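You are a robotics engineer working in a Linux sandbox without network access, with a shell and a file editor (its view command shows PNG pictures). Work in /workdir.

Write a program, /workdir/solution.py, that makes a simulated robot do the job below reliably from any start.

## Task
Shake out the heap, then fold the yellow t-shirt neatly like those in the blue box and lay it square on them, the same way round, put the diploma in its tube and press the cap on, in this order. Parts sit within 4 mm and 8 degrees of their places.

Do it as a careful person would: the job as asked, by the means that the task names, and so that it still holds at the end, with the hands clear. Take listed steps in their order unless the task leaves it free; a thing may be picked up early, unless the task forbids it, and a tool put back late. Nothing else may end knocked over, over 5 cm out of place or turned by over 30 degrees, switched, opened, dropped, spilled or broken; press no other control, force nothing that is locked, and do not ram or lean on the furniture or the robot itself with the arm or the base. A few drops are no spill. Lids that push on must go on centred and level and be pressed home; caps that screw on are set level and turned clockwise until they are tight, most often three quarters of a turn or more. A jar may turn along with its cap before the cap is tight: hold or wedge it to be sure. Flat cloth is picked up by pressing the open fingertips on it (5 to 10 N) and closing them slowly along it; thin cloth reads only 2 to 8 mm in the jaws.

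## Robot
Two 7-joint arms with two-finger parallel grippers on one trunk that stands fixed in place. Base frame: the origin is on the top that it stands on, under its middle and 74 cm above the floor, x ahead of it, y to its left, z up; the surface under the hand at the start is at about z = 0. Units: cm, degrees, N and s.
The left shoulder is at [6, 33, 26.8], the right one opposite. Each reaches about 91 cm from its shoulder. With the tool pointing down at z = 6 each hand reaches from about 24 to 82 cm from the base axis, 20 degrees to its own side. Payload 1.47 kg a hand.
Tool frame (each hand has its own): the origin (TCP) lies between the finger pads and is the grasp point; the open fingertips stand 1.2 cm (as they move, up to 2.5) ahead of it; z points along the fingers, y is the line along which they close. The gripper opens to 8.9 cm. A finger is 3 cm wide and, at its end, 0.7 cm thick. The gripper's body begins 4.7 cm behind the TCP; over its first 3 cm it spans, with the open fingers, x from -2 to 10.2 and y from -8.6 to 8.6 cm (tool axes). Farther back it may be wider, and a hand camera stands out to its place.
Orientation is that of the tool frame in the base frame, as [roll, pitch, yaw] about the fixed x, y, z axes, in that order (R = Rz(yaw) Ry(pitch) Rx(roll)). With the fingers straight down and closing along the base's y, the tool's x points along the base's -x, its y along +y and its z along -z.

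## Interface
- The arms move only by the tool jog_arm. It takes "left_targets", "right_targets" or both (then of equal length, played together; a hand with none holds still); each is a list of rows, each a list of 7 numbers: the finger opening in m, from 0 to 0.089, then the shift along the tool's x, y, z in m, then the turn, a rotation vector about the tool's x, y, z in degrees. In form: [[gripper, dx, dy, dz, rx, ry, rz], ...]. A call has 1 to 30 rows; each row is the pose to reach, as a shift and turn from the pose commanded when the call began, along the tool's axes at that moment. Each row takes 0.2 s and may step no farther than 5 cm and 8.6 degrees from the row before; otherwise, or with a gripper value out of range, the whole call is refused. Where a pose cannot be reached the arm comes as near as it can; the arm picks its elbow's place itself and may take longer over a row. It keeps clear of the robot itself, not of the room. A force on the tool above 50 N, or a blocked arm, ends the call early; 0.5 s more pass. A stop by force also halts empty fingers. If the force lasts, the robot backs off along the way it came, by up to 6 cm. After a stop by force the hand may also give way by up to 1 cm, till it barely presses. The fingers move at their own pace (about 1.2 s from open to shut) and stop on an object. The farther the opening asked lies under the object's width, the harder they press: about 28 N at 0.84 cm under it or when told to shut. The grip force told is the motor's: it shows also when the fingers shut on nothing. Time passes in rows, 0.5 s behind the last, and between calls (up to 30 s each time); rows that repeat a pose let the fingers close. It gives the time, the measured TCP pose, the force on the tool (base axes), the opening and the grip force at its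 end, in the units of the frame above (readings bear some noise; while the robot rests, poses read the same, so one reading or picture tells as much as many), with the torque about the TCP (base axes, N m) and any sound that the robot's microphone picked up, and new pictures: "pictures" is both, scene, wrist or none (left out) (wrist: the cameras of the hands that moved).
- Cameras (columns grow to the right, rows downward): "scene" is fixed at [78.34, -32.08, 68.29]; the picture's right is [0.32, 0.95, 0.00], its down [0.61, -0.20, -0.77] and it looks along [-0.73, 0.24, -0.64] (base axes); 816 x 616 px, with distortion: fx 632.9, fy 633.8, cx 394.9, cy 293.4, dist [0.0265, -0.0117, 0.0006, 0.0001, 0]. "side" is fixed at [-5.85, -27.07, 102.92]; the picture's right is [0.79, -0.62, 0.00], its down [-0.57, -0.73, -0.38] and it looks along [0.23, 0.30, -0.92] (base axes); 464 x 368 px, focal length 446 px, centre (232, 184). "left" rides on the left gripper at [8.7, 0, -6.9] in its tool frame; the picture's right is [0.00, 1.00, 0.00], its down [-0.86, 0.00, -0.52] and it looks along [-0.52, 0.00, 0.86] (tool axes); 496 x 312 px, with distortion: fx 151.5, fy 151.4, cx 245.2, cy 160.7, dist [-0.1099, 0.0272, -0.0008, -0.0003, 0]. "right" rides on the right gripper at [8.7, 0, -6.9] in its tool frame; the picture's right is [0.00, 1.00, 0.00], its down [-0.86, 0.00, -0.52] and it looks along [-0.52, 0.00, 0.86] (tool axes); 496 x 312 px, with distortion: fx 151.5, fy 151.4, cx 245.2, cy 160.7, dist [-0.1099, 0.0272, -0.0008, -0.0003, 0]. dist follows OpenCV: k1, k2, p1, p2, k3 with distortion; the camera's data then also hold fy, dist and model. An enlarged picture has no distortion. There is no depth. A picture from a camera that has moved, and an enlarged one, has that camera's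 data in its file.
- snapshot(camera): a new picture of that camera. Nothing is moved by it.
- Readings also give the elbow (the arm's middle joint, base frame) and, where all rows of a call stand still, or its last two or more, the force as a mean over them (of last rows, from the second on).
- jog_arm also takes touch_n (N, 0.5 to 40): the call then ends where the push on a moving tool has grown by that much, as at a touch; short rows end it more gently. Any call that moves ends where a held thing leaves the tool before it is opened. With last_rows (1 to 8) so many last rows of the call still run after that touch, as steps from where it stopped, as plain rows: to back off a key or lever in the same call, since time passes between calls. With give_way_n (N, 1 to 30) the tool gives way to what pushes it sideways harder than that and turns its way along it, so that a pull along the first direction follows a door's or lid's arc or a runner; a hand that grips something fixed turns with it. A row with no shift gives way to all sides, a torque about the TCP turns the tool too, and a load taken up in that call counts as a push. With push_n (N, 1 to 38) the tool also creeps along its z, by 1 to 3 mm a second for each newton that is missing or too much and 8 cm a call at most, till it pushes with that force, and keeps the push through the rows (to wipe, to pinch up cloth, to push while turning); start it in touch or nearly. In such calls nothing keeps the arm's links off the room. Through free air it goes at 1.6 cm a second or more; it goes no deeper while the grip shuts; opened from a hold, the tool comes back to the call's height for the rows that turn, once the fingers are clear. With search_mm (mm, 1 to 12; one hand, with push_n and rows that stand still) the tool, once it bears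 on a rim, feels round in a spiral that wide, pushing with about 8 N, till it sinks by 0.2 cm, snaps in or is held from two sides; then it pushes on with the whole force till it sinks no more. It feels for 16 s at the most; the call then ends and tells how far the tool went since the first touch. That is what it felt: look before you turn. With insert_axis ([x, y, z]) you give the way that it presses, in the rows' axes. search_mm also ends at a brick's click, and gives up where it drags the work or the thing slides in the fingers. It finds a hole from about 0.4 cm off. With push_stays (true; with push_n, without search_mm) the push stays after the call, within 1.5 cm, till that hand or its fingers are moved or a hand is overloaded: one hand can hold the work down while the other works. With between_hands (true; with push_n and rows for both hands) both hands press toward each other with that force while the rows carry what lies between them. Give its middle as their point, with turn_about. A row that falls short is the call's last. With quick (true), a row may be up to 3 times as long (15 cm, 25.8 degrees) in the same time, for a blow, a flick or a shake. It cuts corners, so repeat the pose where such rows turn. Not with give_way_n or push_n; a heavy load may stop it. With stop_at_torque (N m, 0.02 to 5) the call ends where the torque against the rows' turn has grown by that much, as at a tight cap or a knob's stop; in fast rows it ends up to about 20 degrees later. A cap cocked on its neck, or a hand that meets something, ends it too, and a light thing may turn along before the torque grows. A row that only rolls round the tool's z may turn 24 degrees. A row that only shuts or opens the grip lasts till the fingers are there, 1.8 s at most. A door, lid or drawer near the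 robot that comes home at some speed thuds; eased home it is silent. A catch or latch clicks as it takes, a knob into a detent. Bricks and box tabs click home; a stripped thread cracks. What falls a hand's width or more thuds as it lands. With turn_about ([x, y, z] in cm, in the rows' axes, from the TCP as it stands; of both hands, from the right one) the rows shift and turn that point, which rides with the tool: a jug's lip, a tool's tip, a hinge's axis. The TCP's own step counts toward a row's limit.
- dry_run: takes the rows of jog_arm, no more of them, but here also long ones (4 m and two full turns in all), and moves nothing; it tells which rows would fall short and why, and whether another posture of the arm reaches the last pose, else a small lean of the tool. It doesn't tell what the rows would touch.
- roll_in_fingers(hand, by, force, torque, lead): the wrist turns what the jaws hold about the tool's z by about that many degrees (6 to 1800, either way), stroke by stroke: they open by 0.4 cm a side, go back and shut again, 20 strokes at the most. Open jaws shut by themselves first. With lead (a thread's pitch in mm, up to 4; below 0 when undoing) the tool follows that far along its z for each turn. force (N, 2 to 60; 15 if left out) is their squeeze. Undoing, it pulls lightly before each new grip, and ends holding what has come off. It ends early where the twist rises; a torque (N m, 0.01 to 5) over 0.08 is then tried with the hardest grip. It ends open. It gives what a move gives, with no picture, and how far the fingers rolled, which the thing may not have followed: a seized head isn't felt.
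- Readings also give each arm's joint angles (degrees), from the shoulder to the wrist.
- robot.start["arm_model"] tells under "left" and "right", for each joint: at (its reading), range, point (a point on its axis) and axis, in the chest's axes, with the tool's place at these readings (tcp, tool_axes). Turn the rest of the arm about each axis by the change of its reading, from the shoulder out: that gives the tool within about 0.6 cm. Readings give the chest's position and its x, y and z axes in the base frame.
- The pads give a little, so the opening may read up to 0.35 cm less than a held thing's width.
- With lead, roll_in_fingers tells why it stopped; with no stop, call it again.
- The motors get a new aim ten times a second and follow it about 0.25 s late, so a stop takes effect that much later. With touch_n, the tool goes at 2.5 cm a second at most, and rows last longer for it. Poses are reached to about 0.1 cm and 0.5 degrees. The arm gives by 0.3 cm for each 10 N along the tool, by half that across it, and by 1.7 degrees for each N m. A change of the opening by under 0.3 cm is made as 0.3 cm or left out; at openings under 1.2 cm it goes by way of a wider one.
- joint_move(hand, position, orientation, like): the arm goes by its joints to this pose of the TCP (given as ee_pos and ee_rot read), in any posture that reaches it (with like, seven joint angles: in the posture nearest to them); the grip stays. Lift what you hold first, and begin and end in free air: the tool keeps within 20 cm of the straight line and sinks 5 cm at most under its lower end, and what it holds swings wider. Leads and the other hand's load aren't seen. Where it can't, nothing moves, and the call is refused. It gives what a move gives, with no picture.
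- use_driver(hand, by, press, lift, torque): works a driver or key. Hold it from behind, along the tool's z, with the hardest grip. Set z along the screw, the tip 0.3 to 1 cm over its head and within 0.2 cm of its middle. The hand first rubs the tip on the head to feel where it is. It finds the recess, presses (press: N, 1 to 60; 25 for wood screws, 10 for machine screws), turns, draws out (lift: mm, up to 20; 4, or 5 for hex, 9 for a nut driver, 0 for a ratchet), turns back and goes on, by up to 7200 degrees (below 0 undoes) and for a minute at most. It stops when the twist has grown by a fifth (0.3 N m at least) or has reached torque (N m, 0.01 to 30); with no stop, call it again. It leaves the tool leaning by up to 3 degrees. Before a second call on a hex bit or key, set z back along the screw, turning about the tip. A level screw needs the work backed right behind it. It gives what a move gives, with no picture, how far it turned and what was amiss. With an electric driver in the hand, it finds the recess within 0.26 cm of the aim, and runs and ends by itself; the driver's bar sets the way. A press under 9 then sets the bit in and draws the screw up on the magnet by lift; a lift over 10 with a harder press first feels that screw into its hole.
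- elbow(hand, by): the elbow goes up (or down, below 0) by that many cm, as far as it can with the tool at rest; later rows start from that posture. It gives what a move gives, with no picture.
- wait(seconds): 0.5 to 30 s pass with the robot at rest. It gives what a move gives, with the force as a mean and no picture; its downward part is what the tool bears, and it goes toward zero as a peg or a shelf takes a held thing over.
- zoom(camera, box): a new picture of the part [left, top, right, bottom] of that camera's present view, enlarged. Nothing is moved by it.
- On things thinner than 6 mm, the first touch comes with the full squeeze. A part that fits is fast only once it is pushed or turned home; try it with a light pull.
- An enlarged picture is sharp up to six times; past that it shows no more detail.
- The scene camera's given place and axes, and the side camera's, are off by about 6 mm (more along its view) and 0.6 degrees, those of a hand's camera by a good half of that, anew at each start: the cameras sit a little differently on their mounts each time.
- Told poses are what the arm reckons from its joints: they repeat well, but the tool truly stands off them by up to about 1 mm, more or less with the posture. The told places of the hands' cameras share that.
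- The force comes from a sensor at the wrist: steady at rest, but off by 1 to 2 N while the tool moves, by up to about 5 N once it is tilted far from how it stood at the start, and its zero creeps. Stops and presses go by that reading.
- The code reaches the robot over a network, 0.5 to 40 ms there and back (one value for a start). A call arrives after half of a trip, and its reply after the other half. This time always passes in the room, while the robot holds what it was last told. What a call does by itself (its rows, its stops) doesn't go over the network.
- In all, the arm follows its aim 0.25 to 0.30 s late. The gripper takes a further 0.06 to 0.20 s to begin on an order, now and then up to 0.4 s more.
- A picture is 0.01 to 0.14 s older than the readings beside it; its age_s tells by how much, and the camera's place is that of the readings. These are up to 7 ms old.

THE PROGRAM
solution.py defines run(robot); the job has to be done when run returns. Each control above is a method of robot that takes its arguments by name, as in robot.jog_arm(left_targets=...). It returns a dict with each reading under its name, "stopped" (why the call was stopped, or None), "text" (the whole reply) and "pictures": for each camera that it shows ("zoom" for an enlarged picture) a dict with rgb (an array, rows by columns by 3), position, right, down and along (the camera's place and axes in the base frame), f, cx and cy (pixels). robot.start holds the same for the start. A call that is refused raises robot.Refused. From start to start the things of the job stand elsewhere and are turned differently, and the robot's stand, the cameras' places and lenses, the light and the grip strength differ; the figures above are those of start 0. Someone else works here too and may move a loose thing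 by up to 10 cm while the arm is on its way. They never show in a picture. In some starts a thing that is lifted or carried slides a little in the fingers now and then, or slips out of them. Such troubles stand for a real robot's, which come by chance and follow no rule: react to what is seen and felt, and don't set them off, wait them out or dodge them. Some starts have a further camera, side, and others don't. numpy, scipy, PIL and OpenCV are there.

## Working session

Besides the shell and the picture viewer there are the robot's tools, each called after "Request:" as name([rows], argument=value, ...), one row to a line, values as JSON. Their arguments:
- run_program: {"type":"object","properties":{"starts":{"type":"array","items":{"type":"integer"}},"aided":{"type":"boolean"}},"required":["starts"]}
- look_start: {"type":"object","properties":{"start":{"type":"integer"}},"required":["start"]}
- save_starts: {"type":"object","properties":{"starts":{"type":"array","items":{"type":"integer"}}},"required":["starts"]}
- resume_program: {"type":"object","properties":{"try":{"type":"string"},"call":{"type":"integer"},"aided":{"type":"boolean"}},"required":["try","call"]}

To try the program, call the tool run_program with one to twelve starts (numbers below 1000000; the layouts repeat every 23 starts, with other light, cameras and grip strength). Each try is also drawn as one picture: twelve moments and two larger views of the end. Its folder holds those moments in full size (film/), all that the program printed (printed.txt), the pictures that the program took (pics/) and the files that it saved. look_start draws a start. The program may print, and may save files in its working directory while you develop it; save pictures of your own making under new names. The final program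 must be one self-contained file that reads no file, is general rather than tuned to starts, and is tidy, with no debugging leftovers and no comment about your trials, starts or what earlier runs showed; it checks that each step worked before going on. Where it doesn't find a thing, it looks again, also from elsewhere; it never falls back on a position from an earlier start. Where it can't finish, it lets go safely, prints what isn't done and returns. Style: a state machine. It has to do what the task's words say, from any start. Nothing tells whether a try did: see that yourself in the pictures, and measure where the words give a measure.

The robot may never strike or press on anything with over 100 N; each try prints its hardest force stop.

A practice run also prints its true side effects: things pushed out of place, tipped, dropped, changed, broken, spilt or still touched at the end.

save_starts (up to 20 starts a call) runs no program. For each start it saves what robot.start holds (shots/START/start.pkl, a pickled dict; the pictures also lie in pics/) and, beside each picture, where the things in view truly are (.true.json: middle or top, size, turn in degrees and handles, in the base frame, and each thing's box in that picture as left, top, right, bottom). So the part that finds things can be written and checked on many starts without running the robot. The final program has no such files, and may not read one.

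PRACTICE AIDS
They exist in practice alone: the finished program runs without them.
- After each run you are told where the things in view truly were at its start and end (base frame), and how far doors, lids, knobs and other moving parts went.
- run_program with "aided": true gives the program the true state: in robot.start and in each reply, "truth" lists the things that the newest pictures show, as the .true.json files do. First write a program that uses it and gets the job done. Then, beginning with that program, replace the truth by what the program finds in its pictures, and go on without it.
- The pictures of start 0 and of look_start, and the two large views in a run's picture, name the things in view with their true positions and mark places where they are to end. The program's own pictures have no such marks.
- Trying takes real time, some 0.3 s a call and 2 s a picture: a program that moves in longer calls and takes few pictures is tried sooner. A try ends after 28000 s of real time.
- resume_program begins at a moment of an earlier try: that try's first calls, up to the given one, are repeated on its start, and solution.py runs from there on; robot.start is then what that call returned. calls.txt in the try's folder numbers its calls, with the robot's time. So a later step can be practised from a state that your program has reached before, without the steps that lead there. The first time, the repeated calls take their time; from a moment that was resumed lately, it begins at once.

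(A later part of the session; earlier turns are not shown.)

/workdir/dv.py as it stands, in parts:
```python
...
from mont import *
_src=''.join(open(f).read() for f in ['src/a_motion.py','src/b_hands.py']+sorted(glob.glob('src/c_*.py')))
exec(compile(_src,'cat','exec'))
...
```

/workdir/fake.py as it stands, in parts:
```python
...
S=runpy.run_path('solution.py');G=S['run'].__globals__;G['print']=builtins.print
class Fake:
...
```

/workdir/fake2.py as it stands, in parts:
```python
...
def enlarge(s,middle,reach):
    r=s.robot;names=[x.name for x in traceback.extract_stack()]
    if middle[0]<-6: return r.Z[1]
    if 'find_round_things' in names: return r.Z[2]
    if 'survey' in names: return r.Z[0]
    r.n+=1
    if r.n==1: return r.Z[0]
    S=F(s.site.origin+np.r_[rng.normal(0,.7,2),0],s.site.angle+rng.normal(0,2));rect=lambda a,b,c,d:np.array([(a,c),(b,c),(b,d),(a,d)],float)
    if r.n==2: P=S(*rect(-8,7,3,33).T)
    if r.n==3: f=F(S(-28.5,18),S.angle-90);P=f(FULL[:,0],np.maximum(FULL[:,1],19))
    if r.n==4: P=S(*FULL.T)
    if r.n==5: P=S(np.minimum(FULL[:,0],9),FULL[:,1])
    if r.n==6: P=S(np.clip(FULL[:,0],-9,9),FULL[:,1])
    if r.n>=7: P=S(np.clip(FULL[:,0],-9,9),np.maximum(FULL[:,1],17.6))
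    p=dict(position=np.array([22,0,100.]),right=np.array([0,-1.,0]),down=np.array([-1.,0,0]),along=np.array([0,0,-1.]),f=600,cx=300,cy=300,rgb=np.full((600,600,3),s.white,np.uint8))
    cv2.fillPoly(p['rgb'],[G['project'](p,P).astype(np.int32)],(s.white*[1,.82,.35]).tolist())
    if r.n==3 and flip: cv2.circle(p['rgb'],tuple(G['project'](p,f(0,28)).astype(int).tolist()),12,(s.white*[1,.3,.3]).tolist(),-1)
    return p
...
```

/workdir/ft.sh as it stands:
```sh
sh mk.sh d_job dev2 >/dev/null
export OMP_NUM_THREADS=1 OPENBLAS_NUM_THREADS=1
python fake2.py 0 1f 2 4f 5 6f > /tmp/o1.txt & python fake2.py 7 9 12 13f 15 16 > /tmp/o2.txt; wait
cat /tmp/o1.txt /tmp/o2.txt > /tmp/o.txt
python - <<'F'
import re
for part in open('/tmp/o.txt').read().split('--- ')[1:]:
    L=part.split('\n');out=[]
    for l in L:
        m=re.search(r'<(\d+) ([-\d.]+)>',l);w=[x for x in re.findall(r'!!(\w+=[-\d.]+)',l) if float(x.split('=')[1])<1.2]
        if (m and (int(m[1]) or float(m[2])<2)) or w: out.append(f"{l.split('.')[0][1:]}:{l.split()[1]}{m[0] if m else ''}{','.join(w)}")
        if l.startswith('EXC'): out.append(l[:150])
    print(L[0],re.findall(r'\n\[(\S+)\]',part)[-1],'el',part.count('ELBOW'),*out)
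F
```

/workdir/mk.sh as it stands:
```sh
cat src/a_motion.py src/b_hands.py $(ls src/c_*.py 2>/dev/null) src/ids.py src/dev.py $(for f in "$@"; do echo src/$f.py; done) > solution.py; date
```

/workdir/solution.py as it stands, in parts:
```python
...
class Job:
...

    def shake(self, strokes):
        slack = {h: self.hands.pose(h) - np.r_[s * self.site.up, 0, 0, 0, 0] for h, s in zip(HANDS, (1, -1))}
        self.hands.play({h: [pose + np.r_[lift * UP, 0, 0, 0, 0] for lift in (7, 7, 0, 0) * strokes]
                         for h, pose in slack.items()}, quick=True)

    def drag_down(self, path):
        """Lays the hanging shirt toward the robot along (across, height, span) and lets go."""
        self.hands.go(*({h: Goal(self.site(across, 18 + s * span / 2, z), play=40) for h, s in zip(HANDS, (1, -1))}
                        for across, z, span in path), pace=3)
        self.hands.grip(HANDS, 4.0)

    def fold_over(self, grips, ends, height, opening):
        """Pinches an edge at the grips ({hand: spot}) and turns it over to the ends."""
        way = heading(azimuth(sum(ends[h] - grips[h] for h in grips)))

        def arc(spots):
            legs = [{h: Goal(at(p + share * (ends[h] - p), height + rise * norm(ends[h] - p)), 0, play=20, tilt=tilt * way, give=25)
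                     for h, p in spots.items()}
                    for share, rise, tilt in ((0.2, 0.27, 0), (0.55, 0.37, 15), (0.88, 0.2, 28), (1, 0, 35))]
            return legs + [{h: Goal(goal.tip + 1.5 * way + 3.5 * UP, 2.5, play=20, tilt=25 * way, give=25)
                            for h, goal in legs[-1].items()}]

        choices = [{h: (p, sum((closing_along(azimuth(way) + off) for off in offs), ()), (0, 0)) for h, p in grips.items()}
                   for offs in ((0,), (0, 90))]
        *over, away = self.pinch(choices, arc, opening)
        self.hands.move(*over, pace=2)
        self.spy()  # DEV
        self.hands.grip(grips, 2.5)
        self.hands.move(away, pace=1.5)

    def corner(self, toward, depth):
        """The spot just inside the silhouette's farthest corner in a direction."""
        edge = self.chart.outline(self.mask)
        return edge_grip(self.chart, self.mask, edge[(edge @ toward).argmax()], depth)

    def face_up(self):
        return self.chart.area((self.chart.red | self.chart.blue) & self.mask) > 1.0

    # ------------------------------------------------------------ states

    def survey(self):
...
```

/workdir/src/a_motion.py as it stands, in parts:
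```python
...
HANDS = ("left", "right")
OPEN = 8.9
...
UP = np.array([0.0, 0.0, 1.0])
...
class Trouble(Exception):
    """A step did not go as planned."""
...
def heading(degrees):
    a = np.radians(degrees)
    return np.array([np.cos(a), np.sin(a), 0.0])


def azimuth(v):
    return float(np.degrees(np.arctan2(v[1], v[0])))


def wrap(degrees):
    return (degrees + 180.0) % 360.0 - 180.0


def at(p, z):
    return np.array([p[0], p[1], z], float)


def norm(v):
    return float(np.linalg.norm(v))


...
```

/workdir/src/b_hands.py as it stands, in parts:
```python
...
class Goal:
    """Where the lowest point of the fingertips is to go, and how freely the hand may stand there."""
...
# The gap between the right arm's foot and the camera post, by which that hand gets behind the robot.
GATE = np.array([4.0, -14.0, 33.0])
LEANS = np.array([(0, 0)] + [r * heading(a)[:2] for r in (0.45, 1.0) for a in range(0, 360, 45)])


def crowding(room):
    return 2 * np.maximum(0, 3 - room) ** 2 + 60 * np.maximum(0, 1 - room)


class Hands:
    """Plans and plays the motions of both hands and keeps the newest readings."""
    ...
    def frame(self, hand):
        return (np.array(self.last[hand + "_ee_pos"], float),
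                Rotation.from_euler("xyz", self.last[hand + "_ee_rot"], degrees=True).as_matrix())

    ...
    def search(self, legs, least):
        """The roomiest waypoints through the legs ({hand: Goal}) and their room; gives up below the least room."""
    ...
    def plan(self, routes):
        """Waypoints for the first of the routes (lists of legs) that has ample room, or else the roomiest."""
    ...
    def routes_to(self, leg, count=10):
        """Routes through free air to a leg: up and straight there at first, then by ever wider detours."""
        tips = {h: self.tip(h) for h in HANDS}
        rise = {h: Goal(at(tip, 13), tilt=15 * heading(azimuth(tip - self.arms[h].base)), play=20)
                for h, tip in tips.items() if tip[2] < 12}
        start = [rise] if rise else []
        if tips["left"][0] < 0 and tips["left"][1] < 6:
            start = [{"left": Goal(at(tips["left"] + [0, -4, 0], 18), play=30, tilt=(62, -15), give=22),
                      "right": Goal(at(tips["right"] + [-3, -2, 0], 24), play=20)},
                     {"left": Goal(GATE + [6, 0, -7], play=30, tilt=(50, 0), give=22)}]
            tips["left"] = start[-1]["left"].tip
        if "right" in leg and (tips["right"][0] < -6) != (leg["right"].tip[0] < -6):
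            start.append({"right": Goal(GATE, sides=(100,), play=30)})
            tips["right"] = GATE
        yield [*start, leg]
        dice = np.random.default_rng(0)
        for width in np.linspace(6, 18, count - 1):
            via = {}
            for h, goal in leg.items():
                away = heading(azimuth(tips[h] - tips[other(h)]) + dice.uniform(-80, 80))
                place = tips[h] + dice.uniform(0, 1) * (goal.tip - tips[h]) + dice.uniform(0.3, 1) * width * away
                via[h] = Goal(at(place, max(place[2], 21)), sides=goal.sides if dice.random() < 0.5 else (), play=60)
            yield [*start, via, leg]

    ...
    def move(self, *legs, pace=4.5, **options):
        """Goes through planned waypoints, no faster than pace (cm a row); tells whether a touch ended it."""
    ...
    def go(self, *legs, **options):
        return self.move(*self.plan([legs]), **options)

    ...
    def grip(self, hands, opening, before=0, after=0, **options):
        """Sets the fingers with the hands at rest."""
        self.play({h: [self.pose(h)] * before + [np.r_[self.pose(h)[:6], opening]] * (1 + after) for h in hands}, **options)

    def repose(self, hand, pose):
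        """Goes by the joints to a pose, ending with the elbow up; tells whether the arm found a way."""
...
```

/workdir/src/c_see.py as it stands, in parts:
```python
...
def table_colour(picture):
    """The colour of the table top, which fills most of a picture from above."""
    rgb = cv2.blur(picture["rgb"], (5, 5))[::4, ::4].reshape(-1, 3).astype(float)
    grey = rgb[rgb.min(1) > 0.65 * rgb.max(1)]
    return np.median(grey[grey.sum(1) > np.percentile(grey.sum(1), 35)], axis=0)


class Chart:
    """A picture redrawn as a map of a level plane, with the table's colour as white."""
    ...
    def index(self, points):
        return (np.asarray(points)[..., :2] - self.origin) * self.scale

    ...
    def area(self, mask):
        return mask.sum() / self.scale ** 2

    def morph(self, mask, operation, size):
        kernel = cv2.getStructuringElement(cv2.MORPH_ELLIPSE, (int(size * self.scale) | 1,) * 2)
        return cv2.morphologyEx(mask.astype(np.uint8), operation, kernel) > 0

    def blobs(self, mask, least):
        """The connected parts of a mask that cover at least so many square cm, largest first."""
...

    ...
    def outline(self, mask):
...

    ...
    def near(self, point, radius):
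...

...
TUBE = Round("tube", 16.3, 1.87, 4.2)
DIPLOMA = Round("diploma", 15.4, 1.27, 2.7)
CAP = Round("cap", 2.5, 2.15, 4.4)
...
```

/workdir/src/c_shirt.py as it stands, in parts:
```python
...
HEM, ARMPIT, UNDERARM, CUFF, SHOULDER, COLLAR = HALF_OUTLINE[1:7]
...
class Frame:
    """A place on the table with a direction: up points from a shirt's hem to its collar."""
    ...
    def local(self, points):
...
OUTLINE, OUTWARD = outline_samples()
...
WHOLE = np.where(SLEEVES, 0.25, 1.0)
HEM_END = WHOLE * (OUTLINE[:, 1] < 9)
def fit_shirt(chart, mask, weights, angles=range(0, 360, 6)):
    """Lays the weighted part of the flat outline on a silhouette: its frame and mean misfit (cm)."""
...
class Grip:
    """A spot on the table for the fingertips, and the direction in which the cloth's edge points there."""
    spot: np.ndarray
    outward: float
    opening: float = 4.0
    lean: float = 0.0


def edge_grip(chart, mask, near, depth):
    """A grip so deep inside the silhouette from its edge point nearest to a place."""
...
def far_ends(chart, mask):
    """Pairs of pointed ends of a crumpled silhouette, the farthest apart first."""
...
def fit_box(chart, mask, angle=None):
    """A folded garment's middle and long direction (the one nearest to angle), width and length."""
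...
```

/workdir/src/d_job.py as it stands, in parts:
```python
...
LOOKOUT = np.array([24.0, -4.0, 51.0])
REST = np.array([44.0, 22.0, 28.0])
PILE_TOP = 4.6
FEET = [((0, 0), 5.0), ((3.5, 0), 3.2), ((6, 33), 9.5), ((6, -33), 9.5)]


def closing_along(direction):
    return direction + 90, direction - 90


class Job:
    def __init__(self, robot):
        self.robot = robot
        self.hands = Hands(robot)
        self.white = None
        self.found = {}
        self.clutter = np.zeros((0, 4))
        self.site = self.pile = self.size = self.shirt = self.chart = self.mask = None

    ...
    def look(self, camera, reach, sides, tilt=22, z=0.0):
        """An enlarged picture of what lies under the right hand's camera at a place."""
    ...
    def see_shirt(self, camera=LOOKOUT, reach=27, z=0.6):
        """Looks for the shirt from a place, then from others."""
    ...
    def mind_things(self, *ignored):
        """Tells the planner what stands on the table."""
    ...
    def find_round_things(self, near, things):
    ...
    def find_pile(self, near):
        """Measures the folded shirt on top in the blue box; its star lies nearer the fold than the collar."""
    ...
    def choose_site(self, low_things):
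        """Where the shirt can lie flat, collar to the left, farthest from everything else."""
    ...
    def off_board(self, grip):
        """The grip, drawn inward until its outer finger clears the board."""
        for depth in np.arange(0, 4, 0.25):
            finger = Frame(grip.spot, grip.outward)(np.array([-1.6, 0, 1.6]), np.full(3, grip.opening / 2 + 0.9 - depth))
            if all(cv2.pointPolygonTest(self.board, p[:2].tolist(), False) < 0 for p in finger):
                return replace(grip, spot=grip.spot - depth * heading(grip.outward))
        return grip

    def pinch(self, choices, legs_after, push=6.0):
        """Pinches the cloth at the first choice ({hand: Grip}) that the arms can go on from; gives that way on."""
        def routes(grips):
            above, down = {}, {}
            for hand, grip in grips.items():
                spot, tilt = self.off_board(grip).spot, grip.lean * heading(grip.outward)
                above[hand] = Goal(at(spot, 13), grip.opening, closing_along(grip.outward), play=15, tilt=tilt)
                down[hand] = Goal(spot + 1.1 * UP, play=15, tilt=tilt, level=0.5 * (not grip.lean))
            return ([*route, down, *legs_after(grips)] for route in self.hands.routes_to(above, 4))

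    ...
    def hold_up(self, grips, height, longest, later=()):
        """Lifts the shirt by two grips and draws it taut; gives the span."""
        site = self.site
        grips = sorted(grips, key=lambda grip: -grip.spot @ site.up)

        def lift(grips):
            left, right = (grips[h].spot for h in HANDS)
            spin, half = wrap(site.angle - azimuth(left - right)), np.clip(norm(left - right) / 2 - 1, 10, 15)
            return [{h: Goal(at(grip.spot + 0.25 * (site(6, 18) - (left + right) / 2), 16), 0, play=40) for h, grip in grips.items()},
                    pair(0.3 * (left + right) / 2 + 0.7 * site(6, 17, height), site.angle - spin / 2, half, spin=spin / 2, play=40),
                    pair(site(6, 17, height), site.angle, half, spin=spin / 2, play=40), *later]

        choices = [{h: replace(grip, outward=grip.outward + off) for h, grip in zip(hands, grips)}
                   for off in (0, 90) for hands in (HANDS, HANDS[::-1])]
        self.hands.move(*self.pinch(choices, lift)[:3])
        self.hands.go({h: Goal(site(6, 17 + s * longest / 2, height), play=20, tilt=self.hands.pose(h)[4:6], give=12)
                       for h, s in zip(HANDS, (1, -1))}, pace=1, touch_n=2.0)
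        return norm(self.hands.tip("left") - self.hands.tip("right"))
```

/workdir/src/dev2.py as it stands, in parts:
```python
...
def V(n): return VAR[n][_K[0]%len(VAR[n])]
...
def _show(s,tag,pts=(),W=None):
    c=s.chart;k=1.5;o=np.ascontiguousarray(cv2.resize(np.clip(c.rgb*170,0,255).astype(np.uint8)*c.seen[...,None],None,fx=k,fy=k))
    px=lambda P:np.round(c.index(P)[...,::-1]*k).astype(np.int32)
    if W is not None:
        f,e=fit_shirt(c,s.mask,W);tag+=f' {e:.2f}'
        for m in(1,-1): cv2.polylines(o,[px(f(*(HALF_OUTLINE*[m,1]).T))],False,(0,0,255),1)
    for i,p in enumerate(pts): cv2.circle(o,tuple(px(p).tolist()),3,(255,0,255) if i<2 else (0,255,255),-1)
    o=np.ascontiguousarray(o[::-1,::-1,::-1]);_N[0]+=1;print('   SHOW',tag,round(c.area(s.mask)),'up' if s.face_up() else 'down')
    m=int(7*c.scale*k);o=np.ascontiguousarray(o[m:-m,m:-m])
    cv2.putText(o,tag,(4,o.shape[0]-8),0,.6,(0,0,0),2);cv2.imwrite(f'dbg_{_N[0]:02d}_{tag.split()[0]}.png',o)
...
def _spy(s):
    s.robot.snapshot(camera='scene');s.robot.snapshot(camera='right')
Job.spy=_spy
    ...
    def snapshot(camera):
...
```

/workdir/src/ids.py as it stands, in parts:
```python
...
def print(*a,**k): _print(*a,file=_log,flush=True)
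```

```bash
cd /workdir && python - <<'F'
s=open('src/c_shirt.py').read()
s=s.replace("    lean: float = 0.0\n","    lean: float = 0.0\n    askew: float = 0.0\n")
open('src/c_shirt.py','w').write(s)
s=open('src/d_job.py').read()
s=s.replace('''def closing_along(direction):
    return direction + 90, direction - 90
''','''def closing_along(direction):
    return direction + 90, direction - 90


def pair(middle, direction, half, **freedom):
    """A leg for both hands, the left one in a direction from their middle."""
    return {h: Goal(middle + s * half * heading(direction), **freedom) for h, s in zip(HANDS, (1, -1))}
''')
s=s.replace('''        """The grip, drawn inward until its outer finger clears the board."""
        for depth in np.arange(0, 4, 0.25):
            finger = Frame(grip.spot, grip.outward)(np.array([-1.6, 0, 1.6]), np.full(3, grip.opening / 2 + 0.9 - depth))
            if all(cv2.pointPolygonTest(self.board, p[:2].tolist(), False) < 0 for p in finger):
                return replace(grip, spot=grip.spot - depth * heading(grip.outward))
        return grip
''','''        """A grip's spot, drawn inward until the fingers clear the board."""
        corners = np.array([(a, b * (grip.opening / 2 + 1)) for a in (-1.8, 0, 1.8) for b in (-1, 1)])
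        for depth in np.arange(0, 4, 0.25):
            spot = grip.spot - depth * heading(grip.outward)
            fingers = Frame(spot, grip.outward + grip.askew)(*corners.T)
            if all(cv2.pointPolygonTest(self.board, p[:2].tolist(), False) < 0 for p in fingers):
                return spot
        return grip.spot
''')
s=s.replace("self.off_board(grip).spot,","self.off_board(grip),").replace("closing_along(grip.outward), play","closing_along(grip.outward + grip.askew), play")
s=s.replace("replace(grip, outward=grip.outward + off)","replace(grip, askew=off)")
s+='''
    def shake(self, strokes):
        slack = {h: self.hands.pose(h) - np.r_[s * self.site.up, 0, 0, 0, 0] for h, s in zip(HANDS, (1, -1))}
        self.hands.play({h: [pose + np.r_[lift * UP, 0, 0, 0, 0] for lift in (7, 7, 0, 0) * strokes]
                         for h, pose in slack.items()}, quick=True)

    @staticmethod
    def slide_off(leg, outward, stroke, opening=2.5):
        """The legs that wipe the opened fingers off the cloth's edges after a last leg."""
        return [{h: replace(goal, tip=goal.tip + far * heading(outward[h]) + rise * UP, opening=opening, spin=0)
                 for h, goal in leg.items()} for far, rise in ((stroke, 0.3), (stroke + 0.5, 4))]

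    def lay(self, way, pace):
        """Follows a way that ends with the two legs of slide_off."""
        self.hands.move(*way[:-2], pace=pace)
        self.spy()  # DEV
        self.hands.grip(way[-1], next(iter(way[-1].values())).pose[6])
        self.hands.move(*way[-2:], pace=1.5)

    def fold_over(self, choices, flat, ends, height):
        """Pinches an edge, draws it to where it belongs when flat and turns it over to the ends ({hand: Grip} each)."""
        def arc(grips):
            legs = [{h: Goal(at(grip.spot, 1.2), 0, play=20, give=30) for h, grip in flat.items()}]
            for share, rise, tilt, part in ((0.2, 0.28, 0, 0.3), (0.55, 0.38, 0.4, 0.3), (0.88, 0.2, 0.8, 0.3), (1, 0, 1, 0.1)):
                legs.append({})
                for h, end in ends.items():
                    step = end.spot - flat[h].spot
                    legs[-1][h] = Goal(at(flat[h].spot + share * step, height + rise * norm(step)),
                                       spin=part * wrap(end.outward - grips[h].outward - 180), play=20,
                                       tilt=tilt * end.lean * heading(end.outward), give=30)
            return legs + self.slide_off(legs[-1], {h: end.outward for h, end in ends.items()}, V("wipe"))

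        self.lay(self.pinch(choices, arc), 2)

    def corner(self, toward, depth):
        """A grip just inside the silhouette's farthest corner in a direction."""
        edge = self.chart.outline(self.mask)
        return edge_grip(self.chart, self.mask, edge[(edge @ heading(toward)).argmax()], depth)

    def reach_along(self, frame, across):
        """How far the silhouette reaches up a frame, within a finger's width of a line."""
        a, up = frame.local(self.chart.grid[self.mask])
        return np.median([up[np.abs(a - across - off) < 0.3].max(initial=-99) for off in (-1, 0, 1)])

    def face_up(self):
        return self.chart.area((self.chart.red | self.chart.blue) & self.mask) > 1.0

    # ------------------------------------------------------------ states

    def survey(self):
        for hand, poses in (("left", [(*REST, -30), (40, 14, 36, -60), (42, 24, 36, 0)]),
                            ("right", [(30, -20, 32, 30), (34, -30, 36, 90), (38, -26, 38, -60)])):
            any(self.hands.repose(hand, np.r_[pose, 0, 0, OPEN]) for pose in poses)
        picture = self.look(LOOKOUT, 32, (90,), 15)
        self.white = table_colour(picture)
        chart = Chart(picture, self.white, at(LOOKOUT, 0.6), 42, 4)
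        boards = chart.blobs(chart.morph(chart.brown & chart.near(LOOKOUT, 33), cv2.MORPH_OPEN, 1.6), 40)
        self.board = cv2.convexHull(chart.outline(boards[0])[:, :2].astype(np.float32))
        green = chart.morph(chart.green, cv2.MORPH_OPEN, 0.8)
        towel = chart.grid[::6, ::6][chart.morph(green, cv2.MORPH_CLOSE, 12)[::6, ::6]]
        self.clutter = np.array([(*p[:2], -1, 4.0) for p in towel[::4]]).reshape(-1, 4)
        self.find_round_things(chart.grid[boards[0]].mean(0), [TUBE, DIPLOMA, CAP])
        self.site = self.choose_site([(p, 0.5) for p in towel] + [(p, -4) for p in chart.outline(boards[0])[::8]])
        self.pile, self.size = self.find_pile(at(GATE, 0) - [28, 0, 0])
        self.clutter = np.r_[self.clutter, [(*self.pile(a, b, -1), 4.0) for a in (-9, 0, 9) for b in (-11, -4, 4, 11)]]
        self.mind_things()
        print("   site", *np.round([*self.site.origin[:2], self.site.angle, *self.pile.origin[:2], self.pile.angle, *self.size], 1))  # DEV
        return self.shake_out

    def shake_out(self):
        self.see_shirt()
        grips = [edge_grip(self.chart, self.mask, end, 2.2) for end in far_ends(self.chart, self.mask)[0]]
        span = self.hold_up(grips, 38, 48)
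        self.shake(2)
        self.spy()  # DEV
        self.hands.go(*(pair(self.site(across, 18, z), self.site.angle, span / 2 - slack, play=40)
                        for across, z, slack in [(7, 29, 1), (6, 24, 1), (0, 20, 1.5), (-8, 9, 4)]), pace=3)
        self.hands.grip(HANDS, 4.0)
        self.hem_toward, self.spin = self.site.angle - 90, V("spin")
        self.see_shirt()
        return self.spread

    def spread(self):
        site, spin = self.site, self.spin
        grips = [self.corner(self.hem_toward + s * 35, 1.5) for s in (1, -1)]
        self.show("hem", [g.spot for g in grips], HEM_END)  # DEV
        first = V("first")

        def legs(half):
            path = [(20, 43, 0), (28, 43, 0), (first + 1, 41, 10), (first, 36, 15), (first - 6, 33, 20),
                    (first - 20, 20.5, 15), (6, 5, 0), (2.5, 1.2, 0)]
            lay = [pair(site(0, up, z), site.angle + spin * min(i + 1, 3) / 3, half, spin=spin / 3 * (i < 3),
                        play=40, tilt=-tilt * site.up) for i, (up, z, tilt) in enumerate(path)]
            return lay + self.slide_off(lay[-1], {h: site.angle + 180 - s * spin / 3 for h, s in zip(HANDS, (1, -1))}, 1.5)

        span = self.hold_up(grips, 43, 36, legs(13.5))
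        self.shake(1)
        self.lay(self.hands.plan([legs(span / 2 - 0.4)]), 2.8)
        return self.inspect

    def inspect(self):
        self.see_shirt()
        self.shirt, misfit = fit_shirt(self.chart, self.mask, WHOLE, self.site.angle + np.arange(-24, 25, 6))
        if self.face_up() or misfit > 1.2:
            self.tries += 1
            if self.tries > 2:
                raise Trouble("not flat")
            self.hem_toward = self.site.angle + 180
            self.spin = -90 if self.face_up() else 90
            return self.spread
        return self.fold_sides

    def fold_sides(self):
        for side in (1, -1):
            shirt = self.shirt
            grips, flat, ends = {}, {}, {}
            for hand, point, slant, lean in (("right", HEM, V("hem_slant"), 15), ("left", CUFF, V("cuff_slant"), 40)):
                outward = shirt.angle - side * (90 - slant)
                found = self.corner(shirt.angle - side * (135 if hand == "right" else 78), 0)
                if hand == "left" and slant < 0:
                    point = (CUFF + UNDERARM) / 2
                    found = edge_grip(self.chart, self.mask, found.spot + 4.5 * heading(outward - side * 90), 0)
                elif hand == "right" and slant > -20:
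                    point = HEM + [0, 1.6]
                    found = edge_grip(self.chart, self.mask, found.spot + 1.6 * shirt.up + side * shirt.across, 0)
                across, up = point - 2.7 * heading(slant)[:2]
                grips[hand] = Grip(found.spot - 0.9 * heading(outward), outward, 3.6)
                flat[hand] = Grip(shirt(side * point[0], point[1]) - 1.5 * heading(outward), outward)
                ends[hand] = Grip(shirt(side * (FOLDED[0] - across - V("loop")), up), 2 * shirt.angle - outward, lean=lean)
            self.show("side", [g.spot for g in (*grips.values(), *ends.values())], shirt)  # DEV
            self.fold_over([grips], flat, ends, 1.2 + 0.4 * (side < 0))
            self.see_shirt()
            half = WHOLE * (OUTLINE[:, 0] < 6)
            if side > 0:
                self.shirt, _ = fit_shirt(self.chart, self.mask, half, [shirt.angle])
        return self.fold_up

    def fold_up(self):
        strip, width, length = fit_box(self.chart, self.mask, self.shirt.angle)
        back = Frame(strip.origin, strip.angle + 180)
        top = np.mean([self.reach_along(strip, across) for across in (-6, 6)])
        grips, ends = {}, {}
        for hand, across in (("left", -6.0), ("right", 6.0)):
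            grips[hand] = Grip(back(-across, self.reach_along(back, -across) - 1.3), back.angle, 5.0)
            ends[hand] = Grip(strip(across, top - V("short") - 3.8 - 1), strip.angle, lean=40)
        self.show(f"strip {width:.1f}x{length:.1f}", [g.spot for g in (*grips.values(), *ends.values())], self.shirt)  # DEV
        self.fold_over([grips], grips, ends, 2.5)
        return self.stack

    def stack(self):
        self.see_shirt(self.shirt(0, 28, 42), 19, 1.5)
        packet, width, length = fit_box(self.chart, self.mask, self.shirt.angle)
        pile, bite, half = self.pile, V("short") + V("bite"), width / 2 - 2.5
        top = np.mean([self.reach_along(packet, s * half) for s in (-1, 1)])
        grips = {h: Grip(packet(s * half, top + 0.4 - bite / 2), packet.angle, bite + 0.8, V("scoop")) for h, s in zip(HANDS, (-1, 1))}
        self.show(f"packet {width:.1f}x{length:.1f}", [g.spot for g in grips.values()])  # DEV
        hang, end = top + length / 2 - bite, top - bite

        def carry(_):
            last = pile.angle - 90
            path = [(packet(0, end - 1, 0.45 * hang), packet.angle + 90, 10, 0),
                    (packet(0, end - 0.55 * hang, hang), packet.angle + 90, 10, 0),
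                    (packet(0, end - hang, hang + 8), packet.angle + 75, 15, 0),
                    (self.site(0, 16, 27), 90, 15, 0), (self.site(-1, 13, 29), 35, 30, 0),
                    (GATE + [10, 0, -4], 0, 45, 0), (GATE + [-6, -1, -4], 0, 60, 0), (GATE + [-18, -4, -4], last / 2, 65, 0),
                    (pile(0, end - hang - 2, PILE_TOP + hang + 3), last, 70, 12),
                    (pile(0, end - hang, PILE_TOP + hang - 1.5), last, 65, 6),
                    (pile(0, end - 0.5 * hang, PILE_TOP + 0.62 * hang), last, 62, -8),
                    (pile(0, end - 2, PILE_TOP + 4.5), last, 55, -20), (pile(0, end, PILE_TOP + 1.5), last, 52, -22)]
            legs, before = [], packet.angle + 90
            for middle, direction, outward, aside in path:
                leg = pair(middle, direction, half, opening=0, spin=direction - before, play=30, give=22, tilt=-10 * heading(direction))
                leg["left"].tilt = (outward, aside) if middle[0] < GATE[0] else outward * heading(direction)
                legs.append(leg)
                before = direction
            for leg, tilt in zip(legs[-3:], (15, 30, 35)):
                leg["right"].tilt = leg["right"].tilt + tilt * pile.up
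            return legs + self.slide_off(legs[-1], dict.fromkeys(HANDS, pile.angle), 2.0, 4.0)

        way = self.pinch([grips], carry, 7)
        self.spy()  # DEV
        self.hands.move(*way[:5], pace=2.5)
        self.spy()  # DEV
        self.hands.move(*way[5:9], pace=2.5)
        self.spy()  # DEV
        self.lay(way[9:], 1.5)
        self.spy()  # DEV
        top, size = self.find_pile(self.pile.origin)
        print("   RESULT", np.round([*self.pile.local(top.origin), wrap(top.angle - self.pile.angle), *size], 1))  # DEV
        self.spy()  # DEV
        return None


def run(robot):
    job = Job(robot)
    state = job.survey
    while state:
        state = state()
'''
s=s.replace("PILE_TOP = 4.6\n","PILE_TOP = 4.6\nFOLDED = (18.3, 22.0)\n")
s=s.replace("        self.found = {}\n","        self.found = {}\n        self.tries = 0\n")
open('src/d_job.py','w').write(s)
s=open('src/dev2.py').read()
a=s.index("ORDER=")
s='''VAR={'spin':[-90,90,90,-90,90,90,-90,90,90,90,-90,90],'first':[38,40],'wipe':[3.5,3.5,1.0],'hem_slant':[-45,-45,0,0],'cuff_slant':[20,-27],
 'loop':[0.7],'short':[3,3,3,3,3,3,1.5,1.5,1.5,4,4,4],'bite':[2],'scoop':[0,20,20,0]}
'''+s[a:]
s=s.replace("        f,e=fit_shirt(c,s.mask,W);tag+=f' {e:.2f}'\n","""        if isinstance(W,Frame):
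            f=W;print('   edges',*[[round(float(s.reach_along(Frame(f.origin,f.angle-90*m),-m*u)),1) for u in(3,12,20,28,34)] for m in(-1,1)],'fit',round(fit_shirt(c,s.mask,WHOLE,[f.angle])[1],2),np.round([*s.site.local(f.origin),f.angle],1))
        else: f,e=fit_shirt(c,s.mask,W);tag+=f' {e:.2f}'
""")
s=s.replace("    s.robot.snapshot(camera='scene');s.robot.snapshot(camera='right')","    s.robot.snapshot(camera='scene');s.robot.snapshot(camera='right')")
open('src/dev2.py','w').write(s)
s=open('fake2.py').read()
a=s.index("    if r.n==2:");b=s.index("    p=dict(position")
s=s[:a]+'''    st=[n for n in names if n in('shake_out','inspect','fold_sides','stack')][-1];r.c=getattr(r,'c',{});r.c[st]=r.c.get(st,0)+1
    if st=='shake_out': P=S(*rect(-8,7,3,33).T)
    if st=='inspect': P=S(*FULL.T)
    if st=='fold_sides': P=S(np.minimum(FULL[:,0],9),FULL[:,1]) if r.c[st]==1 else S(np.clip(FULL[:,0],-9,9),FULL[:,1])
    if st=='stack': P=S(np.clip(FULL[:,0],-9,9),np.maximum(FULL[:,1],17.6))
'''+s[b:]
s=s.replace("if r.n==3 and flip:","if st=='inspect' and r.c[st]==1 and flip:").replace("p,f(0,28))","p,S(0,28))")
open('fake2.py','w').write(s)
F
sh ft.sh
```

```text
0 131.9|19 el 8 24:pinch<1 2.5> 80:pinch<3 2.5> 108:pinch<3 1.9> EXC Trouble('no clear way for the arms') [('fold_up', 1042), ('fold_over', 928), ('pinch', 869), ('plan', 358)]
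1f 179.9|53 el 7 109:pinch<1 2.6> 136:pinch<2 1.6> 159:pinch<2 1.6> 179:look<5 0.8>left=1.0,arms=0.7 EXC Trouble('no clear way for the arms') [('stack', 1075), ('pinch', 869), ('plan', 358)]
2 66.8|63 el 3 EXC Trouble('no clear way for the arms') [('inspect', 997), ('see_shirt', 791), ('look', 785), ('plan', 358)]
4f 163.3|93 el 8 108:pinch<1 2.4> 130:pinch<1 1.9> 144:pinch<3 1.4>arms=0.5 148:pincharms=0.7 163:look<5 1.3> EXC Trouble('no clear way for the arms') [('stack', 1075), ('pinch', 869), ('plan', 358)]
5 70.0|101 el 5 EXC Trouble('no clear way for the arms') [('inspect', 997), ('see_shirt', 791), ('look', 785), ('plan', 358)]
6f 179.6|125 el 8 49:pinch<1 2.7> 77:look<5 0.8>arms=0.8 134:pinch<1 2.0> 158:pinch<1 2.2> 179:look<4 1.1>arms=0.9 EXC Trouble('no clear way for the arms') [('stack', 1075), ('pinch', 869), ('plan', 358)]
7 113.1|9 el 4 75:pinch<1 2.7> EXC Trouble('no clear way for the arms') [('fold_up', 1042), ('fold_over', 928), ('pinch', 869), ('plan', 358)]
9 69.3|19 el 3 EXC Trouble('no clear way for the arms') [('inspect', 997), ('see_shirt', 791), ('look', 785), ('plan', 358)]
12 145.7|44 el 8 24:pinch<1 2.5> 50:pinch<1 2.7> 78:look<3 1.4> 124:pinch<3 1.4> 145:look<5 1.8> EXC Trouble('no clear way for the arms') [('stack', 1075), ('pinch', 869), ('plan', 358)]
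13f 69.3|54 el 3 EXC Trouble('no clear way for the arms') [('inspect', 997), ('see_shirt', 791), ('look', 785), ('plan', 358)]
15 139.2|80 el 6 76:pinch<3 1.0> 93:layleft=1.0 115:pinch<3 1.5> 133:look<4 1.1> 137:lookarms=0.6 EXC Trouble('no clear way for the arms') [('stack', 1075), ('pinch', 869), ('plan', 358)]
16 68.4|90 el 3 EXC Trouble('no clear way for the arms') [('inspect', 997), ('see_shirt', 791), ('look', 785), ('plan', 358)]
```

```bash
cd /workdir && python - <<'F'
s=open('src/d_job.py').read()
a=s.index("def pair(");b=s.index("class Job")
p=s[a:b];s=s[:a]+s[b:]
open('src/d_job.py','w').write(s)
s=open('src/b_hands.py').read()
s=s.replace("def crowding(",p+"def crowding(")
s=s.replace('''        yield [*start, leg]
''','''        yield [*start, leg]
        if len(leg) == 2:
            yield from ([*start, *self.circling(tips, leg, early), leg] for early in (False, True))
''')
s=s.replace('''    @staticmethod
    def total(state):''','''    @staticmethod
    def circling(tips, leg, turn_early):
        """Legs on which the hands go round each other, well apart, to above a leg's goals."""
        ends = np.array([[tips[h] for h in HANDS], [leg[h].tip for h in HANDS]])
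        first, last = (wrap(azimuth(left - right) - 90) + 90 for left, right in ends)
        legs = []
        for share in np.linspace(0.15, 0.85, 2 + int(abs(last - first) / 70)):
            middle = 0.6 * np.average(ends.mean(1), 0, [1 - share, share]) + 0.4 * MIDDLE
            legs.append(pair(at(middle, max(middle[2], 24)), first + share * (last - first), 14, play=50))
        for hand, goal in legs[0 if turn_early else -1].items():
            goal.sides = leg[hand].sides
        return legs

    @staticmethod
    def total(state):''')
s=s.replace("GATE = np.array([4.0, -14.0, 33.0])\n","GATE = np.array([4.0, -14.0, 33.0])\n# Where both arms have the most room.\nMIDDLE = np.array([27.0, 0.0, 28.0])\n")
open('src/b_hands.py','w').write(s)
F
sh ft.sh; DP=1 python fake2.py 12 > /tmp/d.txt; grep -n "SHOW packet" /tmp/d.txt; sed -n '/SHOW packet/,$p' /tmp/d.txt | tr -d ' ' | cut -c1-170 | head -50
```

```text
0 129.9|14 el 7 24:pinch<1 2.3> 78:pinch<3 1.4> 106:pinch<1 2.5> EXC Trouble('no clear way for the arms') [('fold_up', 1059), ('fold_over', 945), ('pinch', 886), ('plan', 365)]
1f 177.5|48 el 6 109:pinch<1 2.6> 136:pinch<1 1.8> 154:pinch<2 1.7> 176:look<1 3.0> EXC Trouble('no clear way for the arms') [('stack', 1092), ('pinch', 886), ('plan', 365)]
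2 66.8|61 el 3 EXC Trouble('no clear way for the arms') [('inspect', 1014), ('see_shirt', 808), ('look', 802), ('plan', 365)]
4f 160.4|88 el 8 108:pinch<1 2.4> 129:pinch<1 1.9> 143:pinch<3 1.4> 160:look<1 2.7> EXC Trouble('no clear way for the arms') [('stack', 1092), ('pinch', 886), ('plan', 365)]
5 70.0|100 el 5 EXC Trouble('no clear way for the arms') [('inspect', 1014), ('see_shirt', 808), ('look', 802), ('plan', 365)]
6f 181.0|125 el 9 49:pinch<1 2.7> 77:look<23 0.8>arms=0.7 135:pinch<1 2.1> 159:pinch<1 2.2> 181:look<1 2.7> EXC Trouble('no clear way for the arms') [('stack', 1092), ('pinch', 886), ('plan', 365)]
7 113.7|8 el 4 75:pinch<1 2.2> EXC Trouble('no clear way for the arms') [('fold_up', 1059), ('fold_over', 945), ('pinch', 886), ('plan', 365)]
9 69.3|22 el 3 EXC Trouble('no clear way for the arms') [('inspect', 1014), ('see_shirt', 808), ('look', 802), ('plan', 365)]
12 145.4|49 el 5 24:pinch<1 2.3> 51:pinch<1 2.9> 75:look<3 1.5> 101:pinch<2 2.3> 123:pinch<3 1.4> 145:look<1 2.4> EXC Trouble('no clear way for the arms') [('stack', 1092), ('pinch', 886), ('plan', 365)]
13f 69.3|62 el 3 EXC Trouble('no clear way for the arms') [('inspect', 1014), ('see_shirt', 808), ('look', 802), ('plan', 365)]
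15 137.1|85 el 6 76:pinch<5 1.0> 93:layleft=1.0 115:pinch<2 1.7> 137:look<1 2.5> EXC Trouble('no clear way for the arms') [('stack', 1092), ('pinch', 886), ('plan', 365)]
16 68.4|97 el 3 EXC Trouble('no clear way for the arms') [('inspect', 1014), ('see_shirt', 808), ('look', 802), ('plan', 365)]
230:   SHOW packet 17.6x21.6 369 down
SHOWpacket17.6x21.6369down
dead{'left':[20.5,15.2,13.0],'right':[32.6,11.6,13.0]}
leg([36,19,28,-90,0,-16,2],[47,-22,-9,125,-16,87,-49],3.3)([25,-7,27,90,0,0,9],[58,-30,-3,133,-2,77,-34],3.3)3.3
leg([25,20,25,-90,36,0,2],[46,-20,-23,129,8,102,-65],3.3)([33,-6,24,90,0,0,9],[56,-19,-10,130,-3,69,-43],3.3)3.3
leg([16,15,25,-17,34,-10,2],[40,-25,1,136,14,103,23],3.3)([39,0,24,-17,0,0,9],[47,-2,-2,113,0,69,62],3.3)3.3
leg([21,15,15,-197,-10,-34,4],[77,-16,-4,146,-20,82,-115],3.3)([33,12,14,-17,14,8,4],[53,25,3,93,6,76,70],3.3)2.9
leg([21,15,1,-197,0,0,4],[69,-23,-26,176,-23,27,-131],3.2)([33,12,2,-17,16,-5,4],[48,29,6,111,17,47,58],1.8)1.8
leg([20,12,8,-197,-16,-18,0],[75,-21,-1,160,-24,58,-106],3.2)([32,9,8,-17,10,-3,0],[50,15,4,119,11,50,64],1.8)1.8
leg([17,4,18,-197,-12,-7,0],[79,-27,0,147,-15,65,-111],3.2)([29,0,18,-17,10,-3,0],[48,-7,2,129,11,63,61],1.8)1.8
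leg([16,-2,26,-212,-10,-2,0],[84,-22,-2,131,-12,72,-126],3.2)([26,-9,26,-32,9,-5,0],[43,-30,-1,136,10,77,72],1.8)1.8
leg([21,-1,27,-240,-3,5,0],[87,-28,-17,133,-9,69,-166],1.5)([21,-13,28,-90,7,-17,0],[29,-54,3,149,21,82,118],1.8)1.5
dead{'left':[24.7,-5.9,29.0],'right':[14.3,-13.1,29.0]}
leg([36,19,28,-17,-5,-16,2],[35,-25,2,129,-15,82,22],3.3)([25,-7,27,163,0,0,9],[75,-32,-17,133,-9,78,-101],3.3)3.3
leg([25,20,25,-17,17,-32,2],[37,-17,8,127,-8,104,28],3.3)([33,-6,24,163,0,0,9],[74,-21,-26,130,-10,70,-110],3.3)3.3
leg([16,15,25,-17,34,-10,2],[38,-25,2,136,15,103,22],3.3)([39,0,24,163,0,0,9],[76,-2,-31,113,-1,69,-118],3.3)3.0
leg([21,15,15,-204,-15,-33,4],[74,-19,1,148,-22,81,-120],3.3)([33,12,13,-17,0,0,4],[39,15,22,112,-7,54,80],3.3)2.8
leg([21,15,1,-197,0,0,4],[66,-23,-23,176,-20,26,-133],3.1)([33,12,2,-17,16,-5,4],[32,31,23,111,5,46,66],1.8)1.8
leg([20,12,8,-197,-16,-18,0],[72,-21,3,160,-23,57,-107],3.1)([32,9,8,-17,10,-3,0],[32,16,24,119,4,49,69],1.8)1.8
leg([17,4,18,-197,-12,-7,0],[76,-27,3,147,-14,64,-112],3.1)([29,0,18,-17,10,-3,0],[26,-8,23,129,14,63,59],1.8)1.8
leg([16,-2,26,-212,-10,-2,0],[80,-22,1,131,-11,72,-127],3.1)([26,-9,26,-32,9,-5,0],[23,-31,16,135,18,79,64],1.8)1.8
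leg([21,-1,27,-240,-19,4,0],[82,-30,-4,137,-22,67,-154],1.9)([21,-13,27,-90,0,-10,0],[12,-59,20,148,26,86,112],1.8)1.8
leg([25,-6,30,-160,15,14,0],[74,-13,-19,118,17,72,-109],2.4)([14,-13,29,-145,-3,-14,0],[-1,-82,22,148,37,106,161],1.8)0.3
leg([20,-14,30,-180,52,7,0],[70,22,-26,86,50,109,-136],2.4)([8,-14,29,-150,11,-6,0],[0,-77,25,142,36,120,170],0.8)0.3
dead{'left':[4.3,-15.0,29.0],'right':[-8.3,-15.0,29.0]}
leg([38,22,24,-17,0,0,2],[31,-27,-10,136,-5,70,7],2.9)([33,6,21,90,0,-16,9],[62,-10,-10,130,11,47,-45],3.3)2.9
dead{'left':[20.5,15.2,13.0],'right':[32.6,11.6,13.0]}
leg([28,24,22,-17,17,-32,2],[38,-17,0,133,-14,98,24],3.3)([27,-11,31,163,0,0,9],[74,-37,-20,130,-12,85,-105],3.3)3.3
dead{'left':[20.5,15.2,13.0],'right':[32.6,11.6,13.0]}
leg([28,27,22,-17,17,-32,2],[36,-19,-1,135,-16,97,21],3.3)([13,5,29,90,0,0,9],[65,-18,13,121,4,77,-14],3.3)3.3
dead{'left':[20.5,15.2,13.0],'right':[32.6,11.6,13.0]}
refused[{'l':[28.0,27.0,21.0],'r':[13.0,5.0,29.0]},{'l':[21.0,15.0,13.0],'r':[33.0,12.0,13.0]},{'l':[21.0,15.0,1.0],'r':[33.0,12.0,1.0]},{'l':[20.0,12.0,8.0],'r':[32.0,9.
EXCTrouble('noclearwayforthearms')[('stack',1092),('pinch',886),('plan',365)]
Trouble('noclearwayforthearms')
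```

```bash
cd /workdir && cat > t4.py <<'F'
import sys,json,glob
A=sys.argv[1:];sys.argv=sys.argv[:1]
exec(open('fake.py').read());globals().update({k:v for k,v in G.items() if k not in('print',)})
G['THINGS']=np.zeros((0,4));G['Hands'].note=lambda *a:None
site=Frame(np.array([17.2,-22.5,0]),75);packet=Frame(site(0,29.5),75)
piles=[(-24,-12,116),(-23,-15,78),(-28,-21,100)]
half=6.6;end=5;hang=16
def legs_for(pile,phi):
    last = pile.angle - 90
    path = [(packet(0, end - 1, 0.45 * hang), packet.angle + 90, 10, 0),
            (packet(0, end - 0.55 * hang, hang), packet.angle + 90, 10, 0),
            (packet(2, end - hang, hang + 8), packet.angle + 65, 15, 0),
            (site(4, 20, 27), 90, 20, 0), (site(3, 19, 29), 35, 30, 0),
            (GATE + [12, 4, -4], 0, 45, 0), (GATE + [-6, -1, -4], 0, 60, 0), (GATE + [-18, -4, -4], last / 2, 65, 0),
            (pile(0, end - hang - 2, PILE_TOP + hang + 3), last, 70, 12),
            (pile(0, end - hang, PILE_TOP + hang - 1.5), last, 65, 6),
            (pile(0, end - 0.5 * hang, PILE_TOP + 0.62 * hang), last, 62, -8),
            (pile(0, end - 2, PILE_TOP + 4.5), last, 55, -20), (pile(0, end, PILE_TOP + 1.5), last, 52, -22)]
    legs, before = [], packet.angle + 90
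    for i,(middle, direction, outward, aside) in enumerate(path):
        leg = pair(middle, direction, half, opening=0, spin=direction - before, play=30, give=22, tilt=-15 * heading(direction))
        leg["left"].tilt = (outward, aside) if middle[0] < GATE[0] else outward * heading(direction)
        if i in(1,2,10,11):
            leg['left'].spin-=phi[0]/2;leg['right'].spin+=phi[1]/2
        legs.append(leg);before = direction
    for leg, tilt in zip(legs[-3:], (15, 30, 35)): leg["right"].tilt = leg["right"].tilt + tilt * pile.up
    return legs
for phi,ls,rs in eval(A[0]):
    out=[]
    for px,py,pa in piles[:int(A[1])]:
        pile=Frame(np.array([px,py,0.]),pa);r=Fake(0);g=Hands(r)
        g.things=np.array([(41,y,z,r) for y,r in((-9.9,2.5),(-18.4,1.8)) for z in(2,5,8,11,14.5)]+[(*pile(a,b)[:2],-1,4.0) for a in(-9,0,9) for b in(-11,-4,4,11)],float)
        L,R=wrap(75+phi[0]+ls+60)-60,wrap(75-phi[1]+rs-60)+60
        g.repose('left',np.r_[packet(-8,5,25),L,0,0,0]);g.repose('right',np.r_[packet(14,5,25),R,20,0,0]);g.side={'left':L,'right':R}
        down=pair(packet(0,7.5,1),165,half,opening=6,play=15,level=.3);down['left'].tilt=10*heading(165);down['right'].tilt=20*heading(-15)
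        way,room=g.search([down]+legs_for(pile,phi),-2)
        out.append(round(float(room),1))
        if way and px==-24: w=[np.round(way[i][h].pose[3:6]).astype(int).tolist() for h in HANDS for i in(0,-1)]
        elif px==-24: w='';break
    print(phi,ls,rs,out,w,flush=True)
F
export OMP_NUM_THREADS=1 OPENBLAS_NUM_THREADS=1
python t4.py '[((0,b),l,r) for b in(0,45,90) for l in(-90,90) for r in(-90,90)]' 3 > /tmp/a.txt & python t4.py '[((40,b),l,r) for b in(0,45,90) for l in(-90,90) for r in(-90,90)]' 3 >/tmp/b.txt; wait; cat /tmp/a.txt /tmp/b.txt
```

```text
(0, 0) -90 -90 [-2.0] 
(0, 0) -90 90 [-1.9, -1.9, -2.0] [[-22, 4, -31], [-154, 73, -29], [165, 35, -9], [26, -24, 16]]
(0, 0) 90 -90 [-2.0] 
(0, 0) 90 90 [-2.0] 
(0, 45) -90 -90 [-2.0] 
(0, 45) -90 90 [-2.0, -2.0, -2.0] [[0, -10, -33], [-169, 70, -34], [128, 29, -18], [71, -24, 16]]
(0, 45) 90 -90 [-2.0] 
(0, 45) 90 90 [-2.0] 
(0, 90) -90 -90 [-2.0] 
(0, 90) -90 90 [-1.9, -1.9, -2.0] [[-22, 4, -31], [-169, 70, -34], [68, 13, 10], [101, -29, 25]]
(0, 90) 90 -90 [-2.0] 
(0, 90) 90 90 [-2.0] 
(40, 0) -90 -90 [-2.0] 
(40, 0) -90 90 [-1.8, -1.8, -2.0] [[40, 13, -25], [-209, 71, -33], [172, 35, -7], [26, -24, 16]]
(40, 0) 90 -90 [-2.0] 
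(40, 0) 90 90 [-2.0] 
(40, 45) -90 -90 [-2.0] 
(40, 45) -90 90 [-1.9, -2.0, -2.0] [[18, 1, -32], [-194, 73, -27], [120, 27, -19], [71, -24, 16]]
(40, 45) 90 -90 [-2.0] 
(40, 45) 90 90 [-2.0] 
(40, 90) -90 -90 [-2.0] 
(40, 90) -90 90 [-1.8, -2.0, -2.0] [[40, 13, -25], [-164, 57, -13], [82, 19, -5], [116, -29, 25]]
(40, 90) 90 -90 [-2.0] 
(40, 90) 90 90 [-2.0] 
```

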